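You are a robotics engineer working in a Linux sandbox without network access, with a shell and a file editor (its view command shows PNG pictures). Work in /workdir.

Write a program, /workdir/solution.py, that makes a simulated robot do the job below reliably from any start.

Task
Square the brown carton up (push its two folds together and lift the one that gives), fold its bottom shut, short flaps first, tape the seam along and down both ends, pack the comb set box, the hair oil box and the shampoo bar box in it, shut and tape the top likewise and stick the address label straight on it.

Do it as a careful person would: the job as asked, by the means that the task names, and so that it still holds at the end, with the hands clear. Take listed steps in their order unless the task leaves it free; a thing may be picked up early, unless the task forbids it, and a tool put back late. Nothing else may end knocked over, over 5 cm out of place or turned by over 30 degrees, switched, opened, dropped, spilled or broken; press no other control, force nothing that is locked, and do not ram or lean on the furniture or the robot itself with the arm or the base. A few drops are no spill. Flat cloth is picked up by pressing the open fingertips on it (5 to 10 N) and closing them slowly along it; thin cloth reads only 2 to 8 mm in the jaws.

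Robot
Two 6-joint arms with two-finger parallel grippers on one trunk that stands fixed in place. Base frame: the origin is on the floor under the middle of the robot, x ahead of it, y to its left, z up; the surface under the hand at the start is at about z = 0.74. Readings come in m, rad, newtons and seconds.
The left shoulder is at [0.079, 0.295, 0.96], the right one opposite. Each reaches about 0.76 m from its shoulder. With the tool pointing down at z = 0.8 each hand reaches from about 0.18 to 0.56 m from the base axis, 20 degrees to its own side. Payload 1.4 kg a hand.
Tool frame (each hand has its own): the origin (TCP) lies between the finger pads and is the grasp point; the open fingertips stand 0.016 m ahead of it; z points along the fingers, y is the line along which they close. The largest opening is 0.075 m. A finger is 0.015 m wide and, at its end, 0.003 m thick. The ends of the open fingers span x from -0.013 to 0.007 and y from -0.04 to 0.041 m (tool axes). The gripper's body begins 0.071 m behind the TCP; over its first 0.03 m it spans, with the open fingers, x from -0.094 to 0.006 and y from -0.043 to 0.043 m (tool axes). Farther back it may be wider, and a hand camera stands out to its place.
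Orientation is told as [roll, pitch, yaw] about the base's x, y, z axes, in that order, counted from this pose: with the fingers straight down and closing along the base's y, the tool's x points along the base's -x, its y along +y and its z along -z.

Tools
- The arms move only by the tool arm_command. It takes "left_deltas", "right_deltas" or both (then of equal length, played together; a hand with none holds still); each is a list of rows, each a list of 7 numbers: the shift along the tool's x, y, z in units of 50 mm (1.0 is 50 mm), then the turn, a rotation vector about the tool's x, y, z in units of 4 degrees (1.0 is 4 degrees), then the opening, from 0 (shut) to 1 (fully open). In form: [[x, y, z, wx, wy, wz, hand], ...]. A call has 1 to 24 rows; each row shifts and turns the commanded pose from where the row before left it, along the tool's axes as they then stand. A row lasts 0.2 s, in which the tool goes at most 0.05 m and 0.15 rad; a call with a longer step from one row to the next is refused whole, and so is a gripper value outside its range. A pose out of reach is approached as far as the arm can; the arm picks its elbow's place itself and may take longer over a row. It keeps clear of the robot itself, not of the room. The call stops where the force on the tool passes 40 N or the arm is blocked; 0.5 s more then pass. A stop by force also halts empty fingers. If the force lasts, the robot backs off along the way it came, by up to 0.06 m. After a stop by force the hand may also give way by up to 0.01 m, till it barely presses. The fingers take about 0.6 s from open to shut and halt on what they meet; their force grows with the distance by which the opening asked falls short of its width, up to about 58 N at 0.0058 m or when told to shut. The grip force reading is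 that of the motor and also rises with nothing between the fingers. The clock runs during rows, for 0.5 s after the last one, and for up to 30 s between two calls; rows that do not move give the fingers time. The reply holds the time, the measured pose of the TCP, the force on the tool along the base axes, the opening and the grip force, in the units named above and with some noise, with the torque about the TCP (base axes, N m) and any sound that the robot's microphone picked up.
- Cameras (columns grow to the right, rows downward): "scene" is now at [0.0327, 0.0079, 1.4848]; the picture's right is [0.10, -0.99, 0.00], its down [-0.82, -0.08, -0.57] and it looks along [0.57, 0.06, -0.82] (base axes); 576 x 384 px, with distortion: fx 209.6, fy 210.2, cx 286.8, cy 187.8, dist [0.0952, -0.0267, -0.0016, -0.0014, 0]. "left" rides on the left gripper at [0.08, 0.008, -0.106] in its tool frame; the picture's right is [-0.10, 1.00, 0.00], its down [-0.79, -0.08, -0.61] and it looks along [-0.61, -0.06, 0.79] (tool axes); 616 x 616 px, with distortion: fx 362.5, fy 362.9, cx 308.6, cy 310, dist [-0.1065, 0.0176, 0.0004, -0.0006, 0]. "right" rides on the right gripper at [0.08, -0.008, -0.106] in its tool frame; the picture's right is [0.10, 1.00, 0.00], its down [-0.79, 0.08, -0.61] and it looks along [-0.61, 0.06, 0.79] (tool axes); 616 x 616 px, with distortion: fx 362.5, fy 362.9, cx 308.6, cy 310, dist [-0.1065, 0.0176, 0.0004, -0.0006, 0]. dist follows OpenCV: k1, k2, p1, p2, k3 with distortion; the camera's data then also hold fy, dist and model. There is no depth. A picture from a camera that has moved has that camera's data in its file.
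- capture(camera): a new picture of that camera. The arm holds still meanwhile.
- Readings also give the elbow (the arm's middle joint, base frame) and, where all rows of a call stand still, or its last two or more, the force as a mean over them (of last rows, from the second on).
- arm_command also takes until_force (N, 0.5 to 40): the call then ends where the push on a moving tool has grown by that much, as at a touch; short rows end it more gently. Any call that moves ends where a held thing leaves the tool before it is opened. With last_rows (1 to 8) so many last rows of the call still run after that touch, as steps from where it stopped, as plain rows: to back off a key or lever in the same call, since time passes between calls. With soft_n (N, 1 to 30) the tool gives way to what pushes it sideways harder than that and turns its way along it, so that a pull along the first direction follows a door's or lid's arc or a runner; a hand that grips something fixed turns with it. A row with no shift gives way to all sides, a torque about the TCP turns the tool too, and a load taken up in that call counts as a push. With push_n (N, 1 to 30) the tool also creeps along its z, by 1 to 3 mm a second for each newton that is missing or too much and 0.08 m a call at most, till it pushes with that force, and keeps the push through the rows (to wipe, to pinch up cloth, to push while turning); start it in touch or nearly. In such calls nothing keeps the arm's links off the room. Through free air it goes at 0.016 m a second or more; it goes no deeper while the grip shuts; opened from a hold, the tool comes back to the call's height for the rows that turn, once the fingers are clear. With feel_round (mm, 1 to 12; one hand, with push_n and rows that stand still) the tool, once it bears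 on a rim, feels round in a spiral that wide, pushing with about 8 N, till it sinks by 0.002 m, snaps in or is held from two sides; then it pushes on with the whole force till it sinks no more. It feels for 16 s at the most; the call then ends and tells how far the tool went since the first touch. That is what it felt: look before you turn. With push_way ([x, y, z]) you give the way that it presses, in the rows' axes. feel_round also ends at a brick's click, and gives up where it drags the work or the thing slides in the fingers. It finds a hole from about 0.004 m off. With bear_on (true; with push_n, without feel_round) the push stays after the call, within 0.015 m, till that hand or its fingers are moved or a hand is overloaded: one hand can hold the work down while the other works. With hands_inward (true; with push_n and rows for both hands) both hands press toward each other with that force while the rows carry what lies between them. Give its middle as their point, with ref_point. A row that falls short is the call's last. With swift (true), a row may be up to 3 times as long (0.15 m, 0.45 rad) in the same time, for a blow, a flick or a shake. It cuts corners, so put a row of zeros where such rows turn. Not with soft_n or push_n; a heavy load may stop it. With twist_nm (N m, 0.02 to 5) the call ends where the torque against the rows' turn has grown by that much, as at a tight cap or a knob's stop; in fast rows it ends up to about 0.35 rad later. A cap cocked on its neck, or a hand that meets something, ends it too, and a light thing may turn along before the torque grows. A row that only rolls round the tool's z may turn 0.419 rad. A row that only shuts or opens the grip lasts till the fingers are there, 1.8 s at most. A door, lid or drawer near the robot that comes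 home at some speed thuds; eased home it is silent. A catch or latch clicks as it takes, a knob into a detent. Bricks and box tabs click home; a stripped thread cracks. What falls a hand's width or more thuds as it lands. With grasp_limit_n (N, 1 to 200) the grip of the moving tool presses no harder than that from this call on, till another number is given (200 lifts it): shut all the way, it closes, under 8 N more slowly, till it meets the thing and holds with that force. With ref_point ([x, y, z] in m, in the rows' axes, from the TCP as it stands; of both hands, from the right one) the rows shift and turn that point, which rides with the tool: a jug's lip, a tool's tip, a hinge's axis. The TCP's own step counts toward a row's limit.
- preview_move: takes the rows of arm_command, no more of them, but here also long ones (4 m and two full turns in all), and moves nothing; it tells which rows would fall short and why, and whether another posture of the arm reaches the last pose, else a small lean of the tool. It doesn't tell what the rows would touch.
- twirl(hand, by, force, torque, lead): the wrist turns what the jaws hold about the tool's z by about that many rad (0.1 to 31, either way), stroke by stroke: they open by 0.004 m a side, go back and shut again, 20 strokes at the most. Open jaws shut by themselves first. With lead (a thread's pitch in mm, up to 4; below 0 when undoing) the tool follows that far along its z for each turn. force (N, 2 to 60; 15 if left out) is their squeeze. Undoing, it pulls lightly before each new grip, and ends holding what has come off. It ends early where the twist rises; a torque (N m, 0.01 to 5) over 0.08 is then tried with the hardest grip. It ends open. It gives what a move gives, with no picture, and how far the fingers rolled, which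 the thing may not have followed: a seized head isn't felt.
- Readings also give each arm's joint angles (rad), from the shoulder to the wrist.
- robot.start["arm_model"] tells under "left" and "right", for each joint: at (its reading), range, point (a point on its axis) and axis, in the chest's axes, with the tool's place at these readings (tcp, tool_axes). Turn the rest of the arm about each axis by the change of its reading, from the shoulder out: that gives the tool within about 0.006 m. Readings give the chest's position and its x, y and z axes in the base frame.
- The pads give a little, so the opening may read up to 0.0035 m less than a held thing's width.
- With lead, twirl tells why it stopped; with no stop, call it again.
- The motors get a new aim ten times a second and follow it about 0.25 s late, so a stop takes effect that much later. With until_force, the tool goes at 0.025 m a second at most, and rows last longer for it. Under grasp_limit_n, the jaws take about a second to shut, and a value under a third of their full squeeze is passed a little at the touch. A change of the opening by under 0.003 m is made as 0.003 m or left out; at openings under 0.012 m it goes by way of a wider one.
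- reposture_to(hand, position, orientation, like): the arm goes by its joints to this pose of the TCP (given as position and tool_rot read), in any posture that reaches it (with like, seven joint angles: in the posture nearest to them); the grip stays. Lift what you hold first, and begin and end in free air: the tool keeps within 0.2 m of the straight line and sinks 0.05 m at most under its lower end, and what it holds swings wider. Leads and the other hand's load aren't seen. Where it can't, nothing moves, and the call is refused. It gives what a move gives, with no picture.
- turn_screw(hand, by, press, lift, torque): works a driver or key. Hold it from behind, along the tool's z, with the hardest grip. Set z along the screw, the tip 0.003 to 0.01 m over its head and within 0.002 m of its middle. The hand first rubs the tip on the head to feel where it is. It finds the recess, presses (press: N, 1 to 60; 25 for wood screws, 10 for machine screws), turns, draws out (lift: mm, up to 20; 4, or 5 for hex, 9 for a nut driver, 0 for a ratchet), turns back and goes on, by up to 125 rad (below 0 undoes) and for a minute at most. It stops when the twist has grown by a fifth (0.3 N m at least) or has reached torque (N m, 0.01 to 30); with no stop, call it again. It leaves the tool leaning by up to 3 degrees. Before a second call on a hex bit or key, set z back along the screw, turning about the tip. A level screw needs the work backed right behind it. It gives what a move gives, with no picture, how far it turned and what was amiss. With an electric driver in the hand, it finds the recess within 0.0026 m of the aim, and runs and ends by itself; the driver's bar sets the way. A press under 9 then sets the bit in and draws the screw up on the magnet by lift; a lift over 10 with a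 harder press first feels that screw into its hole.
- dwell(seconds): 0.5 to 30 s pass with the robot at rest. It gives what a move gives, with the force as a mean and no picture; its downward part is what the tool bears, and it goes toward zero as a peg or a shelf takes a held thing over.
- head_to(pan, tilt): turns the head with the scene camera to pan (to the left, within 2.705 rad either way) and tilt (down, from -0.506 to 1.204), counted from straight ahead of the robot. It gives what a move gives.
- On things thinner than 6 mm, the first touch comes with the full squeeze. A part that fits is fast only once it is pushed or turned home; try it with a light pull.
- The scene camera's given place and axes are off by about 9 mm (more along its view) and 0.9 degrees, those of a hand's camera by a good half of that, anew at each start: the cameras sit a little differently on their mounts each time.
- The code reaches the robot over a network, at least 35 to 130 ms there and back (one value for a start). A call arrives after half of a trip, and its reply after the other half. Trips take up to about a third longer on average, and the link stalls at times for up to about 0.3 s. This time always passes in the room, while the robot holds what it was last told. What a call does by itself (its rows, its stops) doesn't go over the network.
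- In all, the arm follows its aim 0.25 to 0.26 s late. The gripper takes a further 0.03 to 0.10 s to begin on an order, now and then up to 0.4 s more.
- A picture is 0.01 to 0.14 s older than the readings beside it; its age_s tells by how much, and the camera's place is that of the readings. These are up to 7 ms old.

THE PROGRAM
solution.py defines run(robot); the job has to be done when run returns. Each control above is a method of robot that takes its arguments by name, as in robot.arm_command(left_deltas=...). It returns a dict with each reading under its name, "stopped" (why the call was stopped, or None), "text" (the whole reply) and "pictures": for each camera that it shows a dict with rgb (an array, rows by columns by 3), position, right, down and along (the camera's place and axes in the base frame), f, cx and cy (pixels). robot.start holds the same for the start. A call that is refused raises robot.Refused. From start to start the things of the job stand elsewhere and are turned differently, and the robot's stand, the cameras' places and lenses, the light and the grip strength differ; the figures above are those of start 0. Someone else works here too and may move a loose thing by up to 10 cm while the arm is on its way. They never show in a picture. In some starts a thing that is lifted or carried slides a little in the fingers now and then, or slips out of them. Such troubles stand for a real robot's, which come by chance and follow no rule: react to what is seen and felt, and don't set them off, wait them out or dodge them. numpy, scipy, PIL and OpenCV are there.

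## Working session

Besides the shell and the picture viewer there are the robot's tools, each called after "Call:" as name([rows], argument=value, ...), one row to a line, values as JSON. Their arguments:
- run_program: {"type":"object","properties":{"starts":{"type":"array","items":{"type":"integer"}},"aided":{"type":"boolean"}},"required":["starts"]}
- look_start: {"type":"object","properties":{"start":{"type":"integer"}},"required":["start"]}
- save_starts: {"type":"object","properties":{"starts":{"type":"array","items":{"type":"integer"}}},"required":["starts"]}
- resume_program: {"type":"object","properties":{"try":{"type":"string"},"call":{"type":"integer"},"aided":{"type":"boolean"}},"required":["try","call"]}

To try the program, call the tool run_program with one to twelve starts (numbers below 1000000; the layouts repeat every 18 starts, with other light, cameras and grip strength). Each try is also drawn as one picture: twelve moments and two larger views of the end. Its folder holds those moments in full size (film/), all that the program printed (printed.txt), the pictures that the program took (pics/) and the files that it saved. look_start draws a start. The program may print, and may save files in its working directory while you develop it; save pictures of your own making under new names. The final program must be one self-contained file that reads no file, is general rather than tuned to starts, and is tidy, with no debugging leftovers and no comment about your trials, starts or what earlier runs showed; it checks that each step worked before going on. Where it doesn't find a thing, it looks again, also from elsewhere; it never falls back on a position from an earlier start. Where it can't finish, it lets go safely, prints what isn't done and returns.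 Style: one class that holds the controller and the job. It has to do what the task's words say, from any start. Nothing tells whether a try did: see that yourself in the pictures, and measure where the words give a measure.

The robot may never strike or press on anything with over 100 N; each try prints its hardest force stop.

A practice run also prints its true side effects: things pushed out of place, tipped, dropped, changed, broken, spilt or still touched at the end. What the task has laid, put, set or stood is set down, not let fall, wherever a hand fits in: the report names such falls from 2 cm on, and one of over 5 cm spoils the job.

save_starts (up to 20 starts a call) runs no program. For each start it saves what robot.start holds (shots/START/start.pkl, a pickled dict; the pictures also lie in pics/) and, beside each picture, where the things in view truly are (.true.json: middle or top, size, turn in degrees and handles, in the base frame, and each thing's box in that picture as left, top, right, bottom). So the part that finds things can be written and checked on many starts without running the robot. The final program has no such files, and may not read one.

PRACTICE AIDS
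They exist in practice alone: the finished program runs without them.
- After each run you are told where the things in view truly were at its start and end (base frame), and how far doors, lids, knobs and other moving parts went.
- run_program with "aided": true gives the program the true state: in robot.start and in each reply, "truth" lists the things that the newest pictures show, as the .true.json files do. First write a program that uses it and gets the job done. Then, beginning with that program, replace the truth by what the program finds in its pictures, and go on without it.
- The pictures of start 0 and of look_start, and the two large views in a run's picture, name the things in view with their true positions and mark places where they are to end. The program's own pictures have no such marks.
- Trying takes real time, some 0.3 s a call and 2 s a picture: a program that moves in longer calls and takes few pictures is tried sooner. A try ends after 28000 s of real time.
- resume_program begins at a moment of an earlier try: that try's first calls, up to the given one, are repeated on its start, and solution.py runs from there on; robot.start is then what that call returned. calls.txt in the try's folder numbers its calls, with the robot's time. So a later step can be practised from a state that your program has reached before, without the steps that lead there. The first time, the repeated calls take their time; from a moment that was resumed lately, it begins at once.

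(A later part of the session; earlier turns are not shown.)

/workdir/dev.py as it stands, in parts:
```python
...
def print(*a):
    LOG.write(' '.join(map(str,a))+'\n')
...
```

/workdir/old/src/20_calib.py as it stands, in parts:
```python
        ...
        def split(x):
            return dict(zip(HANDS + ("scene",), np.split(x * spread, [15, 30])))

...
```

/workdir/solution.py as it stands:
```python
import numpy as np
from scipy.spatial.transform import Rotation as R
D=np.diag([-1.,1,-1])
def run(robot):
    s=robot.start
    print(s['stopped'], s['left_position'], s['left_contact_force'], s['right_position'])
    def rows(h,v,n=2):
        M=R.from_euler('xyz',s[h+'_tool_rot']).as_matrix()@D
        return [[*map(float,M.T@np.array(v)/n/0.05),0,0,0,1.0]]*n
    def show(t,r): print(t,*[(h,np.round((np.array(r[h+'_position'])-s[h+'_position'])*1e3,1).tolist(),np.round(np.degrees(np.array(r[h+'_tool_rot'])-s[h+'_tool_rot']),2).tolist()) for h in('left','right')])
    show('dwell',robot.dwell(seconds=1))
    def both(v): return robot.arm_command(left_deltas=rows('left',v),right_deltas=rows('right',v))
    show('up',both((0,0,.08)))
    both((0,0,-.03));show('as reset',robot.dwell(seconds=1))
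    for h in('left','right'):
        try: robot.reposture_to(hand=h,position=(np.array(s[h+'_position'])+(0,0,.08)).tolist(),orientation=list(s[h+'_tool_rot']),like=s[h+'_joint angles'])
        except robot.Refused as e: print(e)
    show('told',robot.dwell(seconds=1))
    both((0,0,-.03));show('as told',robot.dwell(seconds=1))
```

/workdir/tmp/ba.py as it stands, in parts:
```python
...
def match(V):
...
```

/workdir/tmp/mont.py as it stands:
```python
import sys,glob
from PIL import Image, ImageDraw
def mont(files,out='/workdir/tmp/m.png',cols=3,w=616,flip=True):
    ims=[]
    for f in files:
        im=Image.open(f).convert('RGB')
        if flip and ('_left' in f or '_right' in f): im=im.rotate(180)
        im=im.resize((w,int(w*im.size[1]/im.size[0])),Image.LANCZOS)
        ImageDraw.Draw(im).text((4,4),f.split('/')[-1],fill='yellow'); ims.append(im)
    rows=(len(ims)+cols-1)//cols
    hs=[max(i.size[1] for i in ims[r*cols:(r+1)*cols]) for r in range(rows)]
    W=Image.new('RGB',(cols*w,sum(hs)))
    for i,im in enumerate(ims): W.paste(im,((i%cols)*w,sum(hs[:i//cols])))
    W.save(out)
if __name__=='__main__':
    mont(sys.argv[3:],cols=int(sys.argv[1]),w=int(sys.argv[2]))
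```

View /workdir/runs/111_start238/film.png

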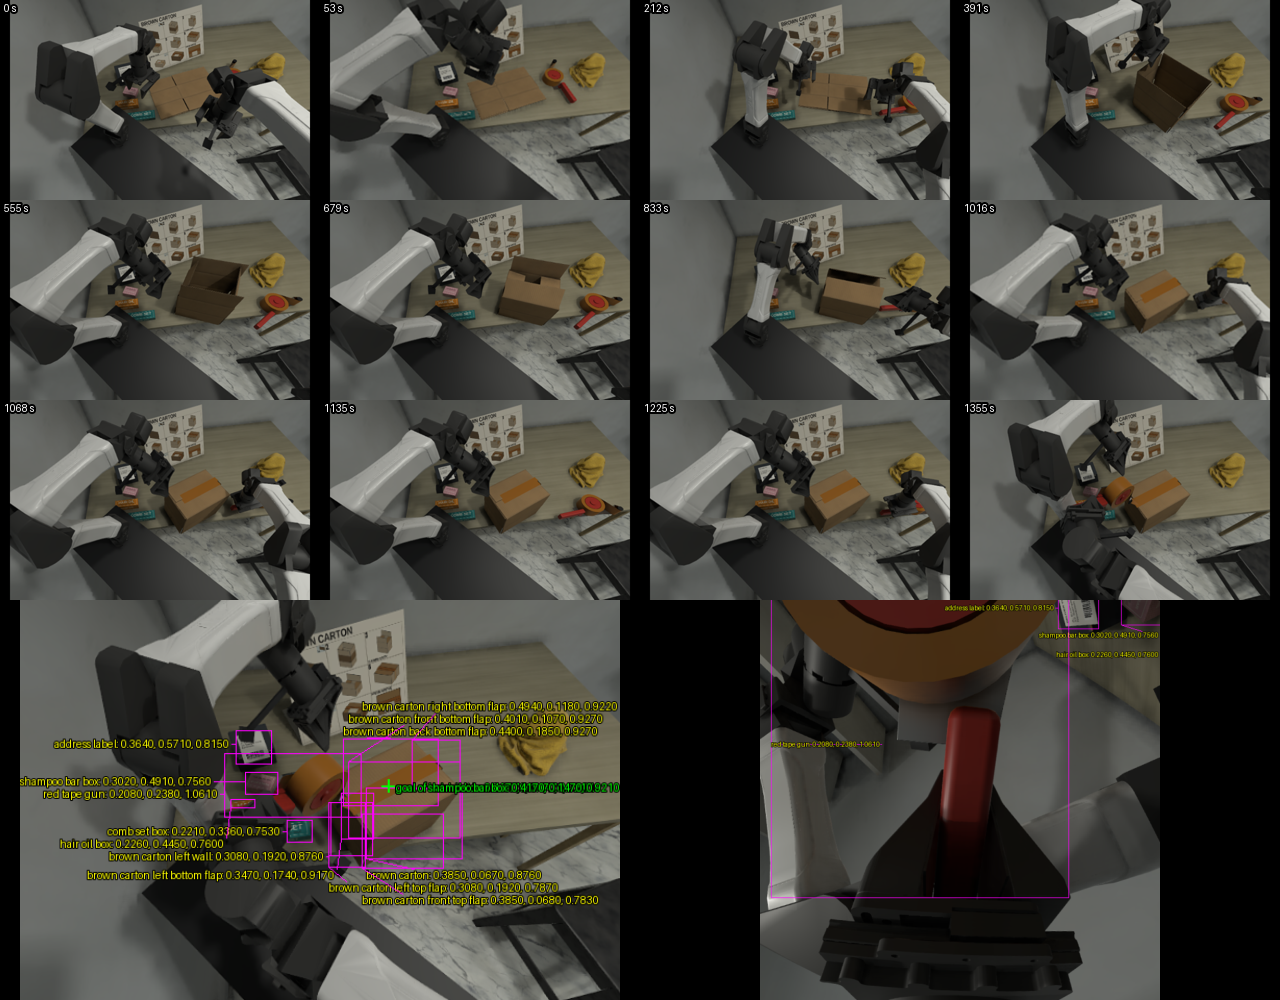

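View /workdir/runs/111_start235/film.png

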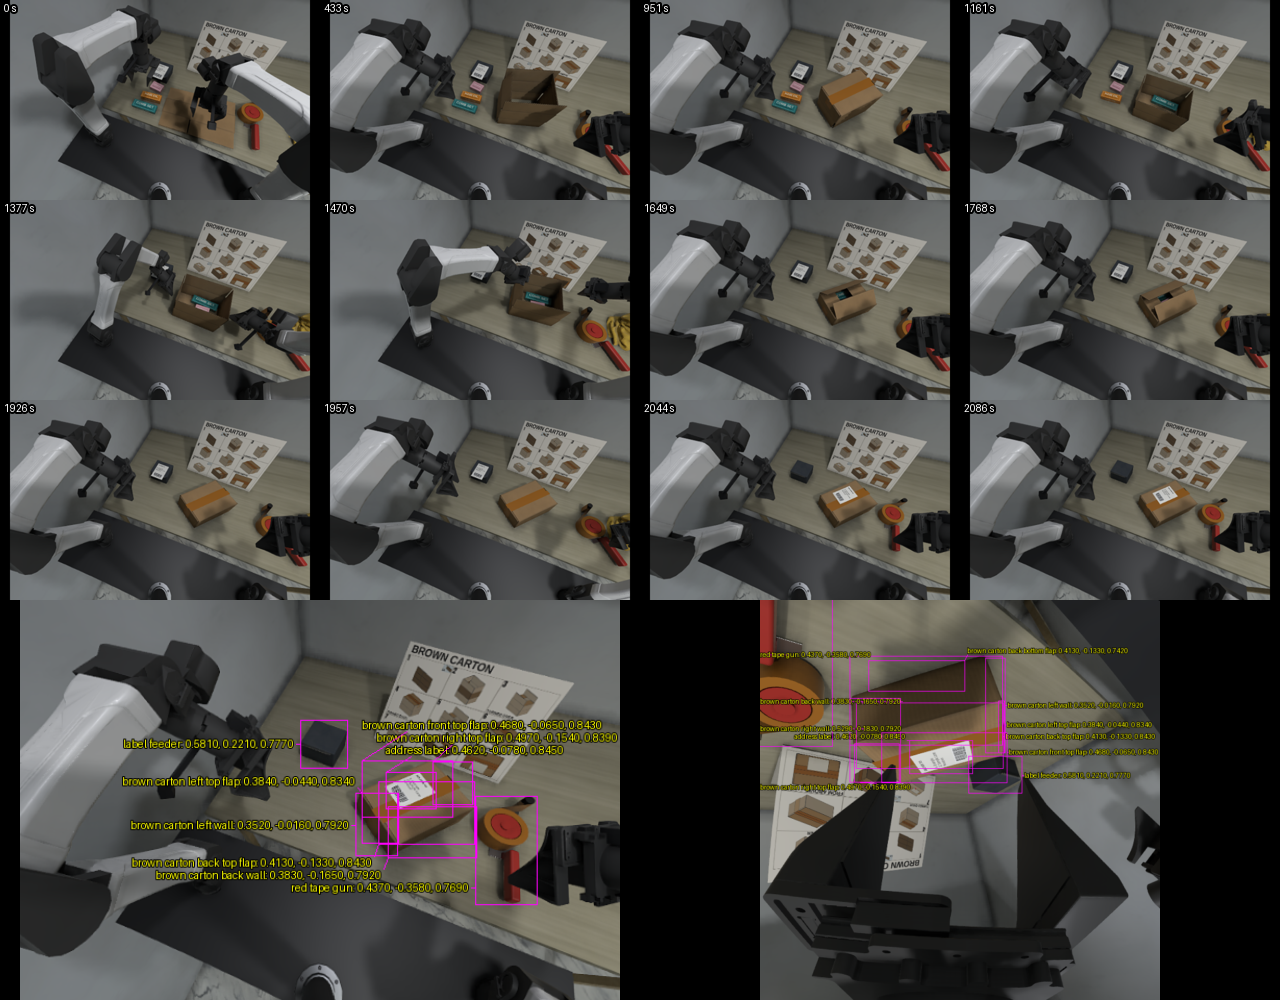

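```bash
cd /workdir; cp old/solution_111.py solution.py; python3 - <<'E'
for s in (235,237,238):
    L=[l.split() for l in open(f'runs/111_start{s}/calls.txt') if l[0].isdigit()]
    t=[float(l[1]) for l in L];n=[l[3] for l in L]
    print(s,[ (L[i][0],t[i]) for i in range(1,len(L)-1) if n[i]=='dwell' and n[i+1]!='capture'], [(L[i][0],t[i]) for i in range(len(L)) if n[i]=='reposture_to'])
E
head -3 runs/111_start235/calls.txt
```

```text
235 [('86', 115.9), ('176', 285.6), ('225', 387.0), ('255', 422.5), ('277', 458.9), ('299', 493.3), ('336', 548.2), ('426', 697.3), ('455', 743.5), ('586', 961.6), ('875', 1419.7), ('904', 1452.1), ('926', 1486.9), ('945', 1518.0), ('983', 1573.7)] [('459', 751.7), ('1075', 1736.7)]
237 [('127', 180.2), ('178', 261.8), ('204', 293.1), ('226', 328.1), ('247', 360.8), ('281', 410.8), ('361', 526.6), ('468', 688.7), ('786', 1198.2), ('888', 1341.5), ('915', 1370.3), ('935', 1403.4), ('955', 1434.3), ('990', 1485.0)] []
238 [('164', 303.1), ('210', 407.1), ('240', 443.2), ('324', 633.0), ('344', 664.7), ('381', 718.8), ('513', 1003.8), ('593', 1127.3), ('681', 1292.0), ('685', 1305.3), ('688', 1317.8), ('691', 1328.9), ('693', 1338.6), ('695', 1341.1)] [('683', 1294.0)]
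1 2.4 s arm_command
2 3.6 s dwell
3 3.8 s capture
```

```bash
cd /workdir && f(){ sed -n $2,$3p runs/111_start$1/calls.txt | awk 'NR>1{printf "%s:%.1f%s ", $1,$2-p,($4=="arm_command"?"":substr($4,1,1))} {p=$2}'; echo; }; f 235 385 560; echo; f 237 325 500; echo; f 238 470 700; ls runs/111_start235/pics | grep png | sort -n | awk -F_ '$1>400 && $1<580' | tr '\n' ' '; echo; ls runs/111_start237/pics | grep png | sort -n | awk -F_ '$1>340 && $1<520' | tr '\n' ' '
```

```text
386:0.8 387:1.0 388:0.9 389:1.0 390:1.6 391:5.5 392:1.2d 393:0.1c 394:0.2c 395:0.1c 396:1.3 397:0.8 398:2.5 399:5.7 400:5.4 401:1.9 402:1.0 403:0.8 404:0.9 405:0.8 406:0.8 407:1.5 408:1.3 409:2.2 410:1.1 411:1.6 412:1.6 413:1.3 414:1.4 415:3.3 416:0.8 417:1.0 418:4.3 419:3.0 420:3.0 421:1.3 422:0.8 423:0.9 424:1.8 425:1.3 426:1.7d 427:1.2 428:1.4 429:3.7 430:5.7 431:5.5 432:2.3 433:1.0 434:0.9 435:1.2 436:1.0 437:1.0 438:1.2 439:0.9 440:5.1 441:1.2d 442:0.1c 443:0.2c 444:0.1c 445:1.7d 446:0.2c 447:0.1c 448:0.1c 449:4.4 450:0.8 451:1.2d 452:0.2c 453:0.8 454:1.4 455:1.6d 456:1.3 457:1.1 458:5.0 459:0.8r 460:1.3d 461:0.1c 462:0.1c 463:0.2c 464:1.7d 465:0.1c 466:0.1c 467:0.3c 468:4.5 469:0.9 470:1.2d 471:0.1c 472:1.3 473:1.2d 474:0.2c 475:0.8 476:4.5 477:1.9 478:2.2 479:1.2d 480:0.2c 481:0.1c 482:0.1c 483:21.0 484:4.5 485:1.2d 486:0.2c 487:0.1c 488:0.1c 489:1.5 490:0.9 491:0.8 492:0.9 493:0.8 494:1.1 495:1.1 496:2.9 497:1.0 498:5.6 499:4.0 500:1.2d 501:0.1c 502:0.2c 503:0.1c 504:9.5 505:1.2d 506:0.2c 507:0.2c 508:0.1c 509:1.0 510:0.9 511:0.8 512:0.8 513:1.0 514:1.2 515:0.8 516:0.9 517:0.8 518:0.8 519:1.4 520:1.0 521:1.9 522:4.8 523:1.3d 524:0.1c 525:0.1c 526:0.2c 527:1.3 528:0.8 529:2.5 530:5.7 531:5.5 532:1.8 533:1.0 534:0.9 535:0.8 536:0.8 537:0.9 538:1.2 539:1.2 540:2.3 541:1.2 542:1.6 543:1.7 544:1.0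 545:1.4 546:3.5 547:0.8 548:1.0 549:4.3 550:3.0 551:3.1 552:1.5 553:1.9 554:2.6 555:1.4 556:1.1 557:0.8 558:1.3 559:3.7 560:1.5 

326:0.8 327:0.8 328:0.8 329:1.2 330:0.8 331:0.8 332:0.8 333:0.8 334:1.3 335:1.0 336:1.6 337:2.8 338:1.2d 339:0.1c 340:0.1c 341:0.1c 342:1.3 343:0.8 344:0.8 345:0.8 346:0.8 347:2.4 348:5.4 349:3.4 350:1.0 351:0.8 352:0.8 353:0.8 354:1.2 355:1.2 356:2.2 357:1.0 358:1.6 359:1.6 360:1.3 361:1.6d 362:1.2 363:3.1 364:5.7 365:5.4 366:1.0 367:1.2 368:1.0 369:1.0 370:1.2 371:0.8 372:5.5 373:1.2d 374:0.1c 375:0.1c 376:0.1c 377:1.8d 378:0.0c 379:0.2c 380:0.1c 381:3.4 382:0.8 383:1.2d 384:0.1c 385:1.2 386:1.2d 387:0.1c 388:0.8 389:4.0 390:1.6 391:2.8 392:1.2d 393:0.1c 394:0.1c 395:0.1c 396:11.0 397:3.8 398:1.2d 399:0.1c 400:0.1c 401:0.1c 402:1.4 403:0.8 404:0.7 405:0.8 406:1.2 407:1.2 408:2.1 409:0.9 410:5.2 411:4.8 412:1.1d 413:0.1c 414:0.1c 415:0.2c 416:5.8 417:1.2d 418:0.0c 419:0.2c 420:0.1c 421:0.9 422:0.8 423:0.8 424:1.2 425:0.8 426:0.8 427:0.9 428:0.8 429:1.0 430:1.6 431:2.8 432:1.2d 433:0.1c 434:0.1c 435:0.1c 436:1.3 437:0.8 438:0.8 439:0.8 440:0.9 441:2.4 442:5.5 443:3.4 444:1.0 445:0.8 446:0.8 447:0.9 448:0.8 449:1.2 450:1.2 451:2.2 452:1.3 453:1.8 454:1.6 455:1.0 456:1.4 457:3.2 458:0.8 459:1.0 460:4.2 461:3.0 462:3.1 463:1.2 464:0.8 465:0.8 466:1.8 467:1.2 468:1.6d 469:1.2 470:1.4 471:3.7 472:5.7 473:5.4 474:2.0 475:1.0 476:0.8 477:1.2 478:0.8 479:1.0 480:1.1 481:0.9 482:5.0 483:1.2d 484:0.1c 485:0.1c 486:0.1c 487:2.1d 488:0.1c 489:0.2c 490:0.1c 491:4.0 492:0.8 493:1.2d 494:0.1c 495:1.5 496:1.2d 497:0.1c 498:1.2 499:4.8 500:2.0 

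471:0.2c 472:1.0 473:0.8 474:0.8 475:0.9 476:0.8 477:1.2 478:1.1 479:0.8 480:0.8 481:1.1 482:1.4 483:1.0 484:1.8 485:11.7 486:1.3d 487:0.1c 488:0.2c 489:0.1c 490:1.3 491:0.8 492:0.8 493:0.9 494:2.4 495:4.3 496:1.0 497:0.8 498:0.9 499:1.2 500:1.2 501:2.2 502:1.1 503:1.6 504:1.6 505:1.3 506:1.4 507:3.2 508:0.8 509:1.1 510:4.2 511:3.1 512:1.3 513:1.6d 514:1.2 515:2.5 516:6.4 517:1.6 518:1.1 519:0.8 520:1.2 521:0.9 522:1.0 523:1.2 524:0.8 525:4.1 526:1.2d 527:0.2c 528:0.1c 529:0.2c 530:1.6d 531:0.1c 532:0.2c 533:0.1c 534:4.3 535:0.9 536:1.2d 537:0.1c 538:1.4 539:1.3d 540:0.1c 541:1.2 542:4.5 543:2.1 544:1.0 545:1.2d 546:0.2c 547:0.1c 548:0.2c 549:15.7 550:1.3d 551:0.1c 552:0.1c 553:0.2c 554:1.3 555:0.8 556:1.0 557:0.9 558:0.9 559:1.2 560:1.0 561:1.1 562:1.6 563:1.4 564:1.0 565:0.9 566:0.9 567:0.8 568:0.9 569:1.2 570:0.9 571:1.0 572:1.3 573:0.8 574:4.7 575:1.2d 576:0.1c 577:0.2c 578:0.1c 579:19.9 580:1.2d 581:0.1c 582:0.2c 583:0.1c 584:1.1 585:0.8 586:0.8 587:0.9 588:1.2 589:1.0 590:1.0 591:1.9 592:0.8 593:1.6d 594:1.3 595:0.8 596:4.3 597:1.2d 598:0.1c 599:0.2c 600:0.1c 601:1.1 602:0.8 603:1.3d 604:0.1c 605:0.2c 606:0.1c 607:21.7 608:1.2d 609:0.2c 610:0.1c 611:0.2c 612:1.0 613:0.9 614:0.8 615:0.8 616:0.8 617:1.3 618:0.9 619:0.8 620:0.8 621:1.4 622:1.0 623:1.6 624:1.5 625:1.1 626:1.2 627:0.8 628:1.5 629:1.2 630:0.8 631:5.0 632:1.3d 633:0.1c 634:0.1c 635:0.2c 636:34.6 637:1.2d 638:0.2c 639:0.1c 640:0.2c 641:1.0 642:0.8 643:0.9 644:0.8 645:0.8 646:1.2 647:0.9 648:0.8 649:0.8 650:0.9 651:0.8 652:1.0 653:1.6 654:11.4 655:1.2d 656:0.1c 657:0.2c 658:0.2c 659:1.3 660:0.8 661:2.5 662:4.3 663:1.0 664:0.8 665:0.9 666:1.2 667:1.3 668:2.2 669:1.4 670:1.6 671:1.6 672:1.2 673:1.5 674:3.2 675:0.8 676:1.1 677:4.2 678:3.0 679:2.3 680:1.2 681:1.7d 682:1.2 683:0.8r 684:9.7 685:1.6d 686:1.2 687:9.6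 688:1.7d 689:1.2 690:8.2 691:1.7d 692:8.1 693:1.6d 694:0.9 695:1.6d 696:9.3 697:0.9 698:0.8 699:0.9 700:0.8 
401_right.png 402_scene.png 405_left.png 406_right.png 407_scene.png 422_left.png 423_right.png 424_scene.png 473_left.png 474_right.png 475_scene.png 477_left.png 478_right.png 479_scene.png 483_right.png 492_left.png 493_right.png 494_scene.png 496_left.png 497_right.png 498_scene.png 502_right.png 505_right.png 511_left.png 512_right.png 513_scene.png 517_left.png 518_right.png 519_scene.png 532_left.png 533_right.png 534_scene.png 537_left.png 538_right.png 539_scene.png 555_left.png 556_right.png 557_scene.png 
342_left.png 343_right.png 344_scene.png 347_left.png 348_right.png 349_scene.png 365_left.png 366_right.png 367_scene.png 402_left.png 403_right.png 404_scene.png 406_left.png 407_right.png 408_scene.png 412_right.png 415_right.png 421_left.png 422_right.png 423_scene.png 427_left.png 428_right.png 429_scene.png 441_left.png 442_right.png 443_scene.png 446_left.png 447_right.png 448_scene.png 461_left.png 462_right.png 463_scene.png 514_left.png 515_right.png 516_scene.png 518_left.png 519_right.png 
```

```bash
cd /workdir && python3 tmp/mont.py 4 480 runs/111_start235/pics/{473_left,475_scene,483_right,494_scene,502_right,505_right}.png runs/111_start237/pics/{404_scene,402_left,514_left,516_scene,518_left}.png $(ls runs/111_start237/pics/52[4-9]_right.png | head -1); grep -v "^$" runs/111_start235/printed.txt
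```

```text
Trouble in trying to lay the gun ready: the arms were stopped (stopped in row 6 (right hand): the held thing left the tool).
Trouble in trying to tape the seam: the gun's roller is off its way.
Trouble in trying to tape the seam: the arms were stopped (stopped in row 1 (right hand): the force on the tool passed its limit at 40 N (the readings are from after the stop)).
Trouble in trying to tape the seam: the arms were stopped (stopped in row 1 (right hand): the force on the tool passed its limit at 40 N (the readings are from after the stop)).
Trouble in trying to tape the seam: the arms were stopped (stopped in row 24 (right hand): the arm was blocked).
The carton is packed, taped and labelled.
```

View /workdir/tmp/m.png

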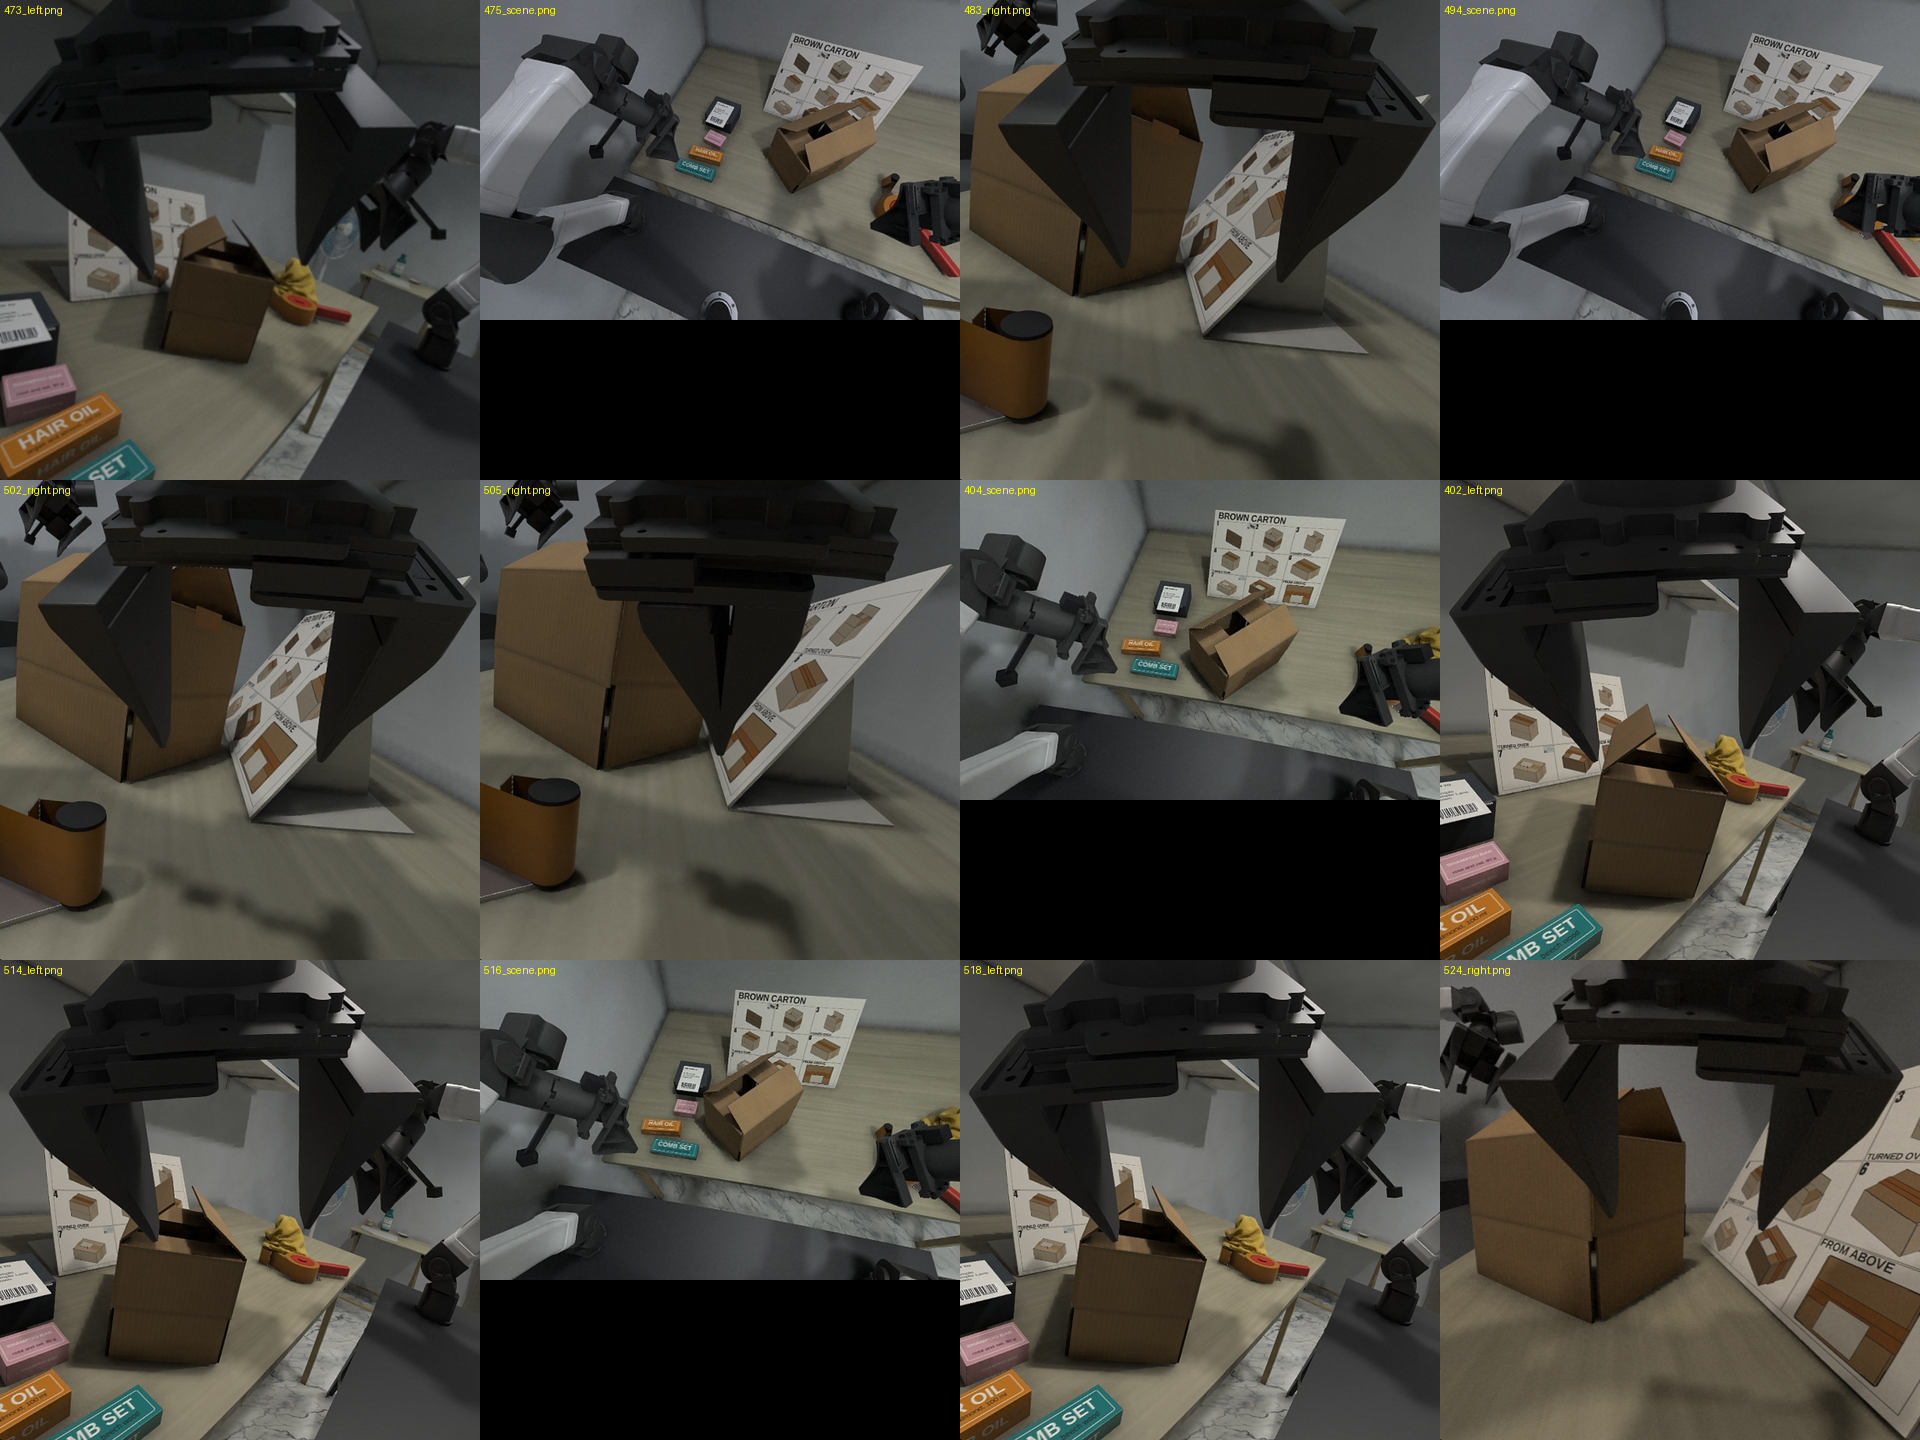

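```bash
cd /workdir && python3 - <<'E'
import glob,re
out=[]
for f in sorted(glob.glob('runs/*/log.txt')):
    if int(f.split('/')[1][:3])<88: continue
    cur=None
    for l in open(f):
        if ' DO ' in l and 'tape_seam' in l:
            if cur: out.append((f,cur,'-'))
            cur=[l.split()[2]]
        elif cur is not None:
            m=re.match(r'\s+~#(\d+) (\S+) heard:? ?(.*)',l)
            if m and (m[2].startswith(('tape_seam','lead'))): cur.append(m[1]+':'+m[2].replace('tape_seam','')+':'+''.join(w[0] for w in re.findall('rip|snap|thud|click',m[3])))
            if 'Trouble' in l: cur.append('TROUBLE')
            if l.strip().startswith('TAPE'):
                v=[int(x) for x in l.split()[3:] if x!='.']
                out.append((f,cur,'ok' if min(v[-12:])>30 else 'BAD '+' '.join(l.split()[3:])));cur=None
for f,c,r in out: print(f[5:-8],*c,r)
E
```

```text
088_start20 tape_seam(6.5,) TROUBLE BAD -2 0 0 8 -1 -5 1 0 -0 4 21 13 0 15 -1 40 -0 -1
088_start20 tape_seam(7.2,) 424:+31:r 425:+31:st TROUBLE BAD 1 -2 0 -0 -2 -1 -2 0 7 12 0 22 29 34 10 -0 11 -15
088_start21 tape_seam(6.5,) 355:+31:r 358:lead+1:r 359:lead+1:r 360:lead+1:r 364:lead+1:rr 365:lead+1:rr TROUBLE BAD . 22 22 10 -1 3 84 81 81 78 80 80 76 75 74 73 71 1
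088_start21 tape_seam(7.2,) 444:+31:r 447:lead+1:r 448:lead+1:r 449:lead+1:r 453:lead+1:rrr 454:lead+1:rr 456:+44:r 457:lead+1:r 458:+50:s ok
088_start23 tape_seam(6.5,) TROUBLE TROUBLE BAD 1 -4 1 -1 -1 1 0 -0 1 9 7 8 19 7 0 -0 1 -1
088_start24 tape_seam(6.5,) 347:+31:r 350:lead+1:r 351:lead+1:rs TROUBLE TROUBLE BAD 29 25 25 0 -1 4 79 -4 -2 -1 -79 -85 -66 -32 -0 -0 0 1
088_start25 tape_seam(6.5,) 375:+31:r 384:lead+1:s 387:+44:r 388:lead+1:r 396:+57:s BAD -4 28 22 7 67 56 -1 -2 -1 1 9 4 25 6 -1 -0 -1 0
088_start25 tape_seam(7.2,) 466:+31:r 469:lead+1:r 470:lead+1:r 471:lead+1:r 475:lead+1:rrr 476:lead+1:rr 478:+44:r 479:lead+1:r 480:+50:s ok
088_start26 tape_seam(6.5,) 358:+26:t TROUBLE BAD -1 4 -6 5 3 -2 -3 -1 -1 11 15 17 17 12 -1 1 7 -1
088_start27 tape_seam(6.5,) 395:+31:r 398:lead+1:r 399:lead+1:r 400:lead+1:r 404:lead+1:rr 405:lead+1:rrr 407:+44:r 408:lead+1:r 409:+50:s ok
088_start29 tape_seam(6.5,) TROUBLE BAD -6 -2 -5 7 5 -2 0 -3 2 0 10 18 33 21 -1 -0 7 0
088_start29 tape_seam(7.2,) 492:+31:r 495:lead+1:r 496:lead+1:r 497:lead+1:r 501:lead+1:rr 502:lead+1:rr 503:lead+1:r 504:+44:r 505:lead+1:r 506:+50:s ok
088_start43 tape_seam(6.5,) 373:+31:r 376:lead+1:r 377:lead+1:r 378:lead+1:r 382:lead+1:rrr 383:lead+1:rr 385:+44:r 386:lead+1:r 387:+50:s ok
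088_start43 tape_seam(6.5,) 865:+30:r 866:+31:srr 869:lead+1:r 870:lead+1:r 871:lead+1:r 875:lead+1:rrr 876:lead+1:rr 878:+44:r 879:lead+1:rsr 880:+50:s ok
088_start46 tape_seam(6.5,) 411:+31:r 414:lead+1:r 415:lead+1:r 416:lead+1:r 420:lead+1:rr 421:lead+1:rr 423:+44:r 424:lead+1:r 426:+50:s ok
088_start46 tape_seam(6.5,) 1066:+30:r 1067:+31:srr 1070:lead+1:r 1071:lead+1:r 1072:lead+1:r 1076:lead+1:rr 1077:lead+1:r TROUBLE BAD 39 39 34 3 -0 -1 88 74 73 77 75 78 79 78 81 79 3 -1
088_start46 tape_seam(7.2,) 1174:+30:r 1175:+31:sr 1178:lead+1:r 1179:lead+1:r 1180:lead+1:r 1184:lead+1:rrr 1185:lead+1:rr 1187:+44:r 1188:lead+1:rsr 1190:+50:s ok
088_start48 tape_seam(6.5,) 340:+31:r 343:lead+1:r 344:lead+1:r 345:lead+1:r 349:lead+1:rrr 350:lead+1:rr 352:+44:r 353:lead+1:r 354:+50:s ok
088_start48 tape_seam(6.5,) 824:+30:r 825:+31:rsr 828:lead+1:r 829:lead+1:r 830:lead+1:r 834:lead+1:rr 835:lead+1:rr 836:lead+1:r 840:lead+1:rsr 841:+50:s ok
088_start51 tape_seam(6.5,) 374:+31:r 377:lead+1:r 378:lead+1:r 379:lead+1:r 383:lead+1:rrr 384:lead+1:rr 386:+44:r 387:lead+1:r 389:+50:s ok
088_start51 tape_seam(6.5,) 862:+30:r 863:+31:sr 866:lead+1:r 867:lead+1:r 868:lead+1:r 872:lead+1:rrr 873:lead+1:rr 875:+44:r 876:lead+1:rsr 877:+50:r 878:+50:s ok
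089_start110 tape_seam(6.5,) 491:+31:r 494:lead+1:r 495:lead+1:r 496:lead+1:r 500:lead+1:rrr 501:lead+1:rr 503:+44:r 504:lead+1:r 506:+50:s ok
089_start110 tape_seam(6.5,) 1083:+30:r 1084:+31:rsr 1087:lead+1:r 1088:lead+1:r 1089:lead+1:r 1093:lead+1:rrr 1094:lead+1:rr 1096:+44:r 1097:lead+1:rsr 1099:+50:s ok
089_start111 tape_seam(6.5,) 354:+31:r 357:lead+1:r 358:lead+1:r 359:lead+1:r 363:lead+1:rrr 364:lead+1:rr 366:+44:r 367:lead+1:r 369:+50:s ok
089_start111 tape_seam(6.5,) 831:+30:r 832:+31:rsrr 835:lead+1:r 837:lead+1:r 841:lead+1:rrr 842:lead+1:rr 844:+44:r 845:lead+1:rsr 847:+50:s ok
089_start115 tape_seam(6.5,) 369:+31:r 372:lead+1:r 373:lead+1:r 374:lead+1:r 378:lead+1:rrr 379:lead+1:rr 381:+44:r 382:lead+1:r 383:+50:s ok
089_start115 tape_seam(6.5,) 931:+30:r 932:+31:sr 935:lead+1:r 936:lead+1:r 937:lead+1:r 941:lead+1:rr 942:lead+1:rr 944:+44:r 945:lead+1:rsr 946:+50:r 947:+50:s ok
089_start116 tape_seam(6.5,) BAD -1 -2 2 2 0 2 -1 -2 -3 1 0 -1 11 5 3 21 1 -1
089_start116 tape_seam(7.2,) 466:+31:r 469:lead+1:r 470:lead+1:r 471:lead+1:r 475:lead+1:rrr 476:lead+1:rr 478:+44:r 479:lead+1:r 480:+50:s ok
089_start116 tape_seam(6.5,) 947:+30:r 948:+31:sr 951:lead+1:r 952:lead+1:r 953:lead+1:r 957:lead+1:rrr 958:lead+1:rr 960:+44:r 961:lead+1:rsr 962:+50:r 963:+50:s ok
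089_start118 tape_seam(6.5,) 363:+31:r 366:lead+1:r 367:lead+1:r 368:lead+1:r 372:lead+1:rrr 373:lead+1:rr 375:+44:r 376:lead+1:r 377:+50:s ok
089_start118 tape_seam(6.5,) 829:+30:r 830:+31:srr 833:lead+1:r 834:lead+1:r 835:lead+1:r 839:lead+1:rrr 840:lead+1:rr 842:+44:r 843:lead+1:rsr 844:+50:r 845:+50:s ok
089_start120 tape_seam(6.5,) 359:+31:r 362:lead+1:r 363:lead+1:r 364:lead+1:r 368:lead+1:rr 369:lead+1:rr 371:+44:r 372:lead+1:r 373:+50:s ok
089_start120 tape_seam(6.5,) 880:+30:r 881:+31:sr 884:lead+1:r 885:lead+1:r 886:lead+1:r 890:lead+1:rrr 891:lead+1:rr 893:+44:r 894:lead+1:rsr 895:+50:rrs ok
089_start121 tape_seam(6.5,) 381:+31:r 390:lead+1:s BAD . 18 19 -0 13 7 1 -1 -2 -0 -1 9 18 -1 -2 -0 15 0
089_start121 tape_seam(7.2,) 474:+31:r 478:lead+1:r 483:lead+1:s 484:lead+1:r 490:+50:s BAD . 25 16 6 0 -2 84 78 5 -1 -1 -0 -1 1 1 84 77 87
089_start121 tape_seam(7.9,) 562:+31:r 565:lead+1:r 566:lead+1:r 567:lead+1:r 571:lead+1:rrr 572:lead+1:rr 574:+44:r 575:lead+1:r 576:+50:s ok
089_start121 tape_seam(6.5,) 1291:+30:r 1292:+31:sr 1295:lead+1:r 1296:lead+1:r 1297:lead+1:r 1301:lead+1:rrr 1302:lead+1:rr 1304:+44:r 1305:lead+1:rsr 1306:+50:r 1307:+50:s ok
089_start121 tape_seam(7.2,) 1442:+30:r 1443:+31:sr 1446:lead+1:r 1447:lead+1:r 1448:lead+1:r 1452:lead+1:rrr 1453:lead+1:rr 1455:+44:r 1456:lead+1:rsr 1457:+50:rs ok
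089_start121 tape_seam(7.9,) 1607:+44:r 1608:lead+1:rsr 1609:+50:rs ok
089_start121 tape_seam(8,) 1746:+30:r 1747:+31:sr 1750:lead+1:r 1751:lead+1:r 1752:lead+1:r 1756:lead+1:rrr 1757:lead+1:rrr 1759:+44:r 1760:lead+1:rsr 1761:+50:rrs ok
089_start121 tape_seam(8,) 1912:+44:r 1913:lead+1:rsr 1914:+50:rs ok
089_start122 tape_seam(6.5,) 350:+31:r 353:lead+1:r 354:lead+1:r 355:lead+1:r 359:lead+1:rr 360:lead+1:rr 362:+44:r 363:lead+1:r 364:+50:s ok
089_start122 tape_seam(6.5,) 804:+26:t TROUBLE BAD 3 2 5 14 4 4 -1 -1 -0 1 12 -1 0 12 25 2 8 0
101_start126 tape_seam(6.5,) 372:+31:rr 375:lead+1:r 376:lead+1:r 377:lead+1:r 381:lead+1:rrr 382:lead+1:rr 384:+44:r 385:lead+1:r 386:+50:s ok
101_start126 tape_seam(6.5,) 851:+30:r 852:+31:sr 855:lead+1:r 856:lead+1:r 857:lead+1:r 861:lead+1:rr 862:lead+1:rr 864:+44:r 865:lead+1:rsr 866:+50:r 867:+50:s ok
101_start127 tape_seam(6.5,) 378:+31:r 381:lead+1:r 382:lead+1:r 383:lead+1:r 387:lead+1:rrr 388:lead+1:rr 390:+44:r 391:lead+1:r 393:+50:s ok
101_start127 tape_seam(6.5,) 861:+30:r 862:+31:sr 865:lead+1:r 866:lead+1:r 867:lead+1:r 871:lead+1:rr 872:lead+1:rr 874:+44:r 875:lead+1:rsr 876:+50:r 877:+50:s ok
101_start161 tape_seam(6.5,) 438:+31:r 441:lead+1:r 442:lead+1:r 443:lead+1:r 447:lead+1:rr 448:lead+1:rr 450:+44:r 451:lead+1:r 452:+50:s ok
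101_start179 tape_seam(6.5,) 445:+31:r 448:lead+1:r 450:lead+1:r 451:+37:r 454:lead+1:rr 455:lead+1:rr 457:+44:r 458:lead+1:r 459:+50:s ok
101_start179 tape_seam(6.5,) TROUBLE BAD 3 2 1 7 5 9 -5 -1 2 2 10 1 -1 1 0 0 0 -2
101_start179 tape_seam(7.2,) TROUBLE BAD -0 2 3 2 -0 2 -10 2 6 5 5 -1 -1 1 1 -1 11 2
101_start179 tape_seam(7.9,) TROUBLE BAD -5 2 2 7 -2 2 -6 1 -1 11 9 1 0 -1 -1 0 2 2
101_start179 tape_seam(8,) TROUBLE BAD 0 3 1 9 -1 1 -7 1 2 -2 4 -1 -1 1 1 -0 3 2
101_start179 tape_seam(8,) TROUBLE BAD -3 2 2 3 -0 2 -8 1 -1 -2 3 -1 -0 0 1 1 -0 1
103_start197 tape_seam(6.5,) 486:+31:r 489:lead+1:r 490:lead+1:r 491:lead+1:r 495:lead+1:rr 496:lead+1:rr 498:+44:r 499:lead+1:r 500:+50:s ok
105_start128 tape_seam(6.5,) 367:+31:r 370:lead+1:r 371:lead+1:r 372:lead+1:r 376:lead+1:rr 377:lead+1:rr 379:+44:r 380:lead+1:r 382:+50:s ok
105_start128 tape_seam(6.5,) 863:+30:r 864:+31:rsr 867:lead+1:r 868:lead+1:r 870:+37:r 873:lead+1:sr 874:lead+1:rr 876:+44:r 877:lead+1:rsr 879:+50:s BAD 23 26 27 60 50 59 81 78 80 86 -1 1 83 80 81 79 79 77
105_start128 tape_seam(7.2,) 959:+30:r 960:+31:sr 963:lead+1:r 964:lead+1:r 965:lead+1:r 969:lead+1:rrr 970:lead+1:rr 972:+44:r 973:lead+1:rsr 975:+50:s ok
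105_start129 tape_seam(6.5,) TROUBLE BAD 5 -2 -0 3 5 -6 -2 -4 8 0 6 11 30 7 1 -4 -0 -0
105_start129 tape_seam(7.2,) 457:+31:r 460:lead+1:r 461:lead+1:r 463:+37:r 466:lead+1:rr 467:lead+1:rr 468:lead+1:r 469:+44:r 470:lead+1:r 471:+50:s ok
105_start129 tape_seam(6.5,) 950:+30:r 951:+31:rsr 954:lead+1:r 955:lead+1:r 956:lead+1:r 960:lead+1:rrr 961:lead+1:rr 963:+44:r 964:lead+1:rsr 965:+50:rr 966:+50:s ok
105_start131 tape_seam(6.5,) 362:+31:r 365:lead+1:r 366:lead+1:r 367:lead+1:r 371:lead+1:rrr 372:lead+1:rr 374:+44:r 375:lead+1:r 377:+50:s ok
105_start131 tape_seam(6.5,) 830:+30:r 831:+31:sr 834:lead+1:r 835:lead+1:r 836:lead+1:r 840:lead+1:rr 841:lead+1:rr 843:+44:r 844:lead+1:rsr 845:+50:rr 846:+50:s ok
105_start132 tape_seam(6.5,) 397:+31:r 400:lead+1:r 401:lead+1:r 402:lead+1:r 406:lead+1:rrr 407:lead+1:rr 409:+44:r 410:lead+1:r 411:+50:s ok
105_start132 tape_seam(6.5,) 876:+30:r 877:+31:sr 880:lead+1:r 881:lead+1:r 882:lead+1:r 886:lead+1:rrr 887:lead+1:rr 889:+44:r 890:lead+1:rsr 891:+50:r 892:+50:s ok
105_start135 tape_seam(6.5,) 376:+31:r 379:lead+1:r 380:lead+1:r 381:lead+1:r 385:lead+1:rr 386:lead+1:rr 388:+44:r 389:lead+1:r 391:+50:s ok
105_start135 tape_seam(6.5,) 865:+30:r 866:+31:sr 869:lead+1:r 870:lead+1:r 871:lead+1:r 875:lead+1:rrr 876:lead+1:rr 878:+44:r 879:lead+1:rsr 880:+50:rr 881:+50:s ok
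105_start137 tape_seam(6.5,) 372:+31:r 375:lead+1:r 377:lead+1:r 381:lead+1:rr 382:lead+1:rr 383:lead+1:r 384:+44:r 385:lead+1:r 386:+50:s ok
105_start137 tape_seam(6.5,) 836:+30:r 837:+31:sr 840:lead+1:r 841:lead+1:r 842:lead+1:r 846:lead+1:rr 847:lead+1:rr 848:lead+1:r 849:+44:r 850:lead+1:rsr 851:+50:rs ok
105_start141 tape_seam(6.5,) 435:+31:rr 438:lead+1:r 439:lead+1:r 440:lead+1:r 444:lead+1:rrr 445:lead+1:rr 447:+44:r 448:lead+1:r 450:+50:s ok
105_start141 tape_seam(6.5,) 899:+30:r 900:+31:sr 903:lead+1:r 904:lead+1:r 905:lead+1:r 909:lead+1:rrr 910:lead+1:rr 912:+44:r 913:lead+1:rsr 915:+50:s ok
105_start142 tape_seam(6.5,) 370:+31:r 373:lead+1:r 374:lead+1:r 375:lead+1:r 379:lead+1:rrr 380:lead+1:rr 382:+44:r 383:lead+1:r 385:+50:s ok
105_start142 tape_seam(6.5,) 819:+30:r 820:+31:sr 823:lead+1:r 824:lead+1:r 825:lead+1:r 829:lead+1:rr 830:lead+1:rr 832:+44:r 833:lead+1:rsr 834:+50:s ok
105_start148 tape_seam(6.5,) 678:+31:r 681:lead+1:r TROUBLE BAD 28 12 19 6 -2 -4 75 -1 -1 -1 -0 -2 -0 0 -1 -1 -1 -0
110_start229 tape_seam(6.5,) 382:+31:r 385:lead+1:r 386:lead+1:r 387:lead+1:r 391:lead+1:rrr 392:lead+1:rr 394:+44:r 395:lead+1:r 396:+50:s ok
110_start229 tape_seam(6.5,) 957:+30:r 958:+31:sr 961:lead+1:r 962:lead+1:r 963:lead+1:r 967:lead+1:rrr 968:lead+1:rr 970:+44:r 971:lead+1:rsr 973:+50:s ok
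110_start229 tape_seam(7.2,) 1047:+30:r 1048:+31:rsrr 1050:+34:r 1052:lead+1:r 1053:lead+1:r 1057:lead+1:rr 1058:lead+1:rr 1059:lead+1:r 1060:+44:r 1061:lead+1:rsr 1063:+50:s ok
110_start229 tape_seam(7.9,) 1144:+30:r 1145:+31:sr 1148:lead+1:r 1149:lead+1:r 1150:lead+1:r 1154:lead+1:rrr 1155:lead+1:rr 1157:+44:r 1158:lead+1:rsr 1159:+50:r 1160:+50:s ok
```

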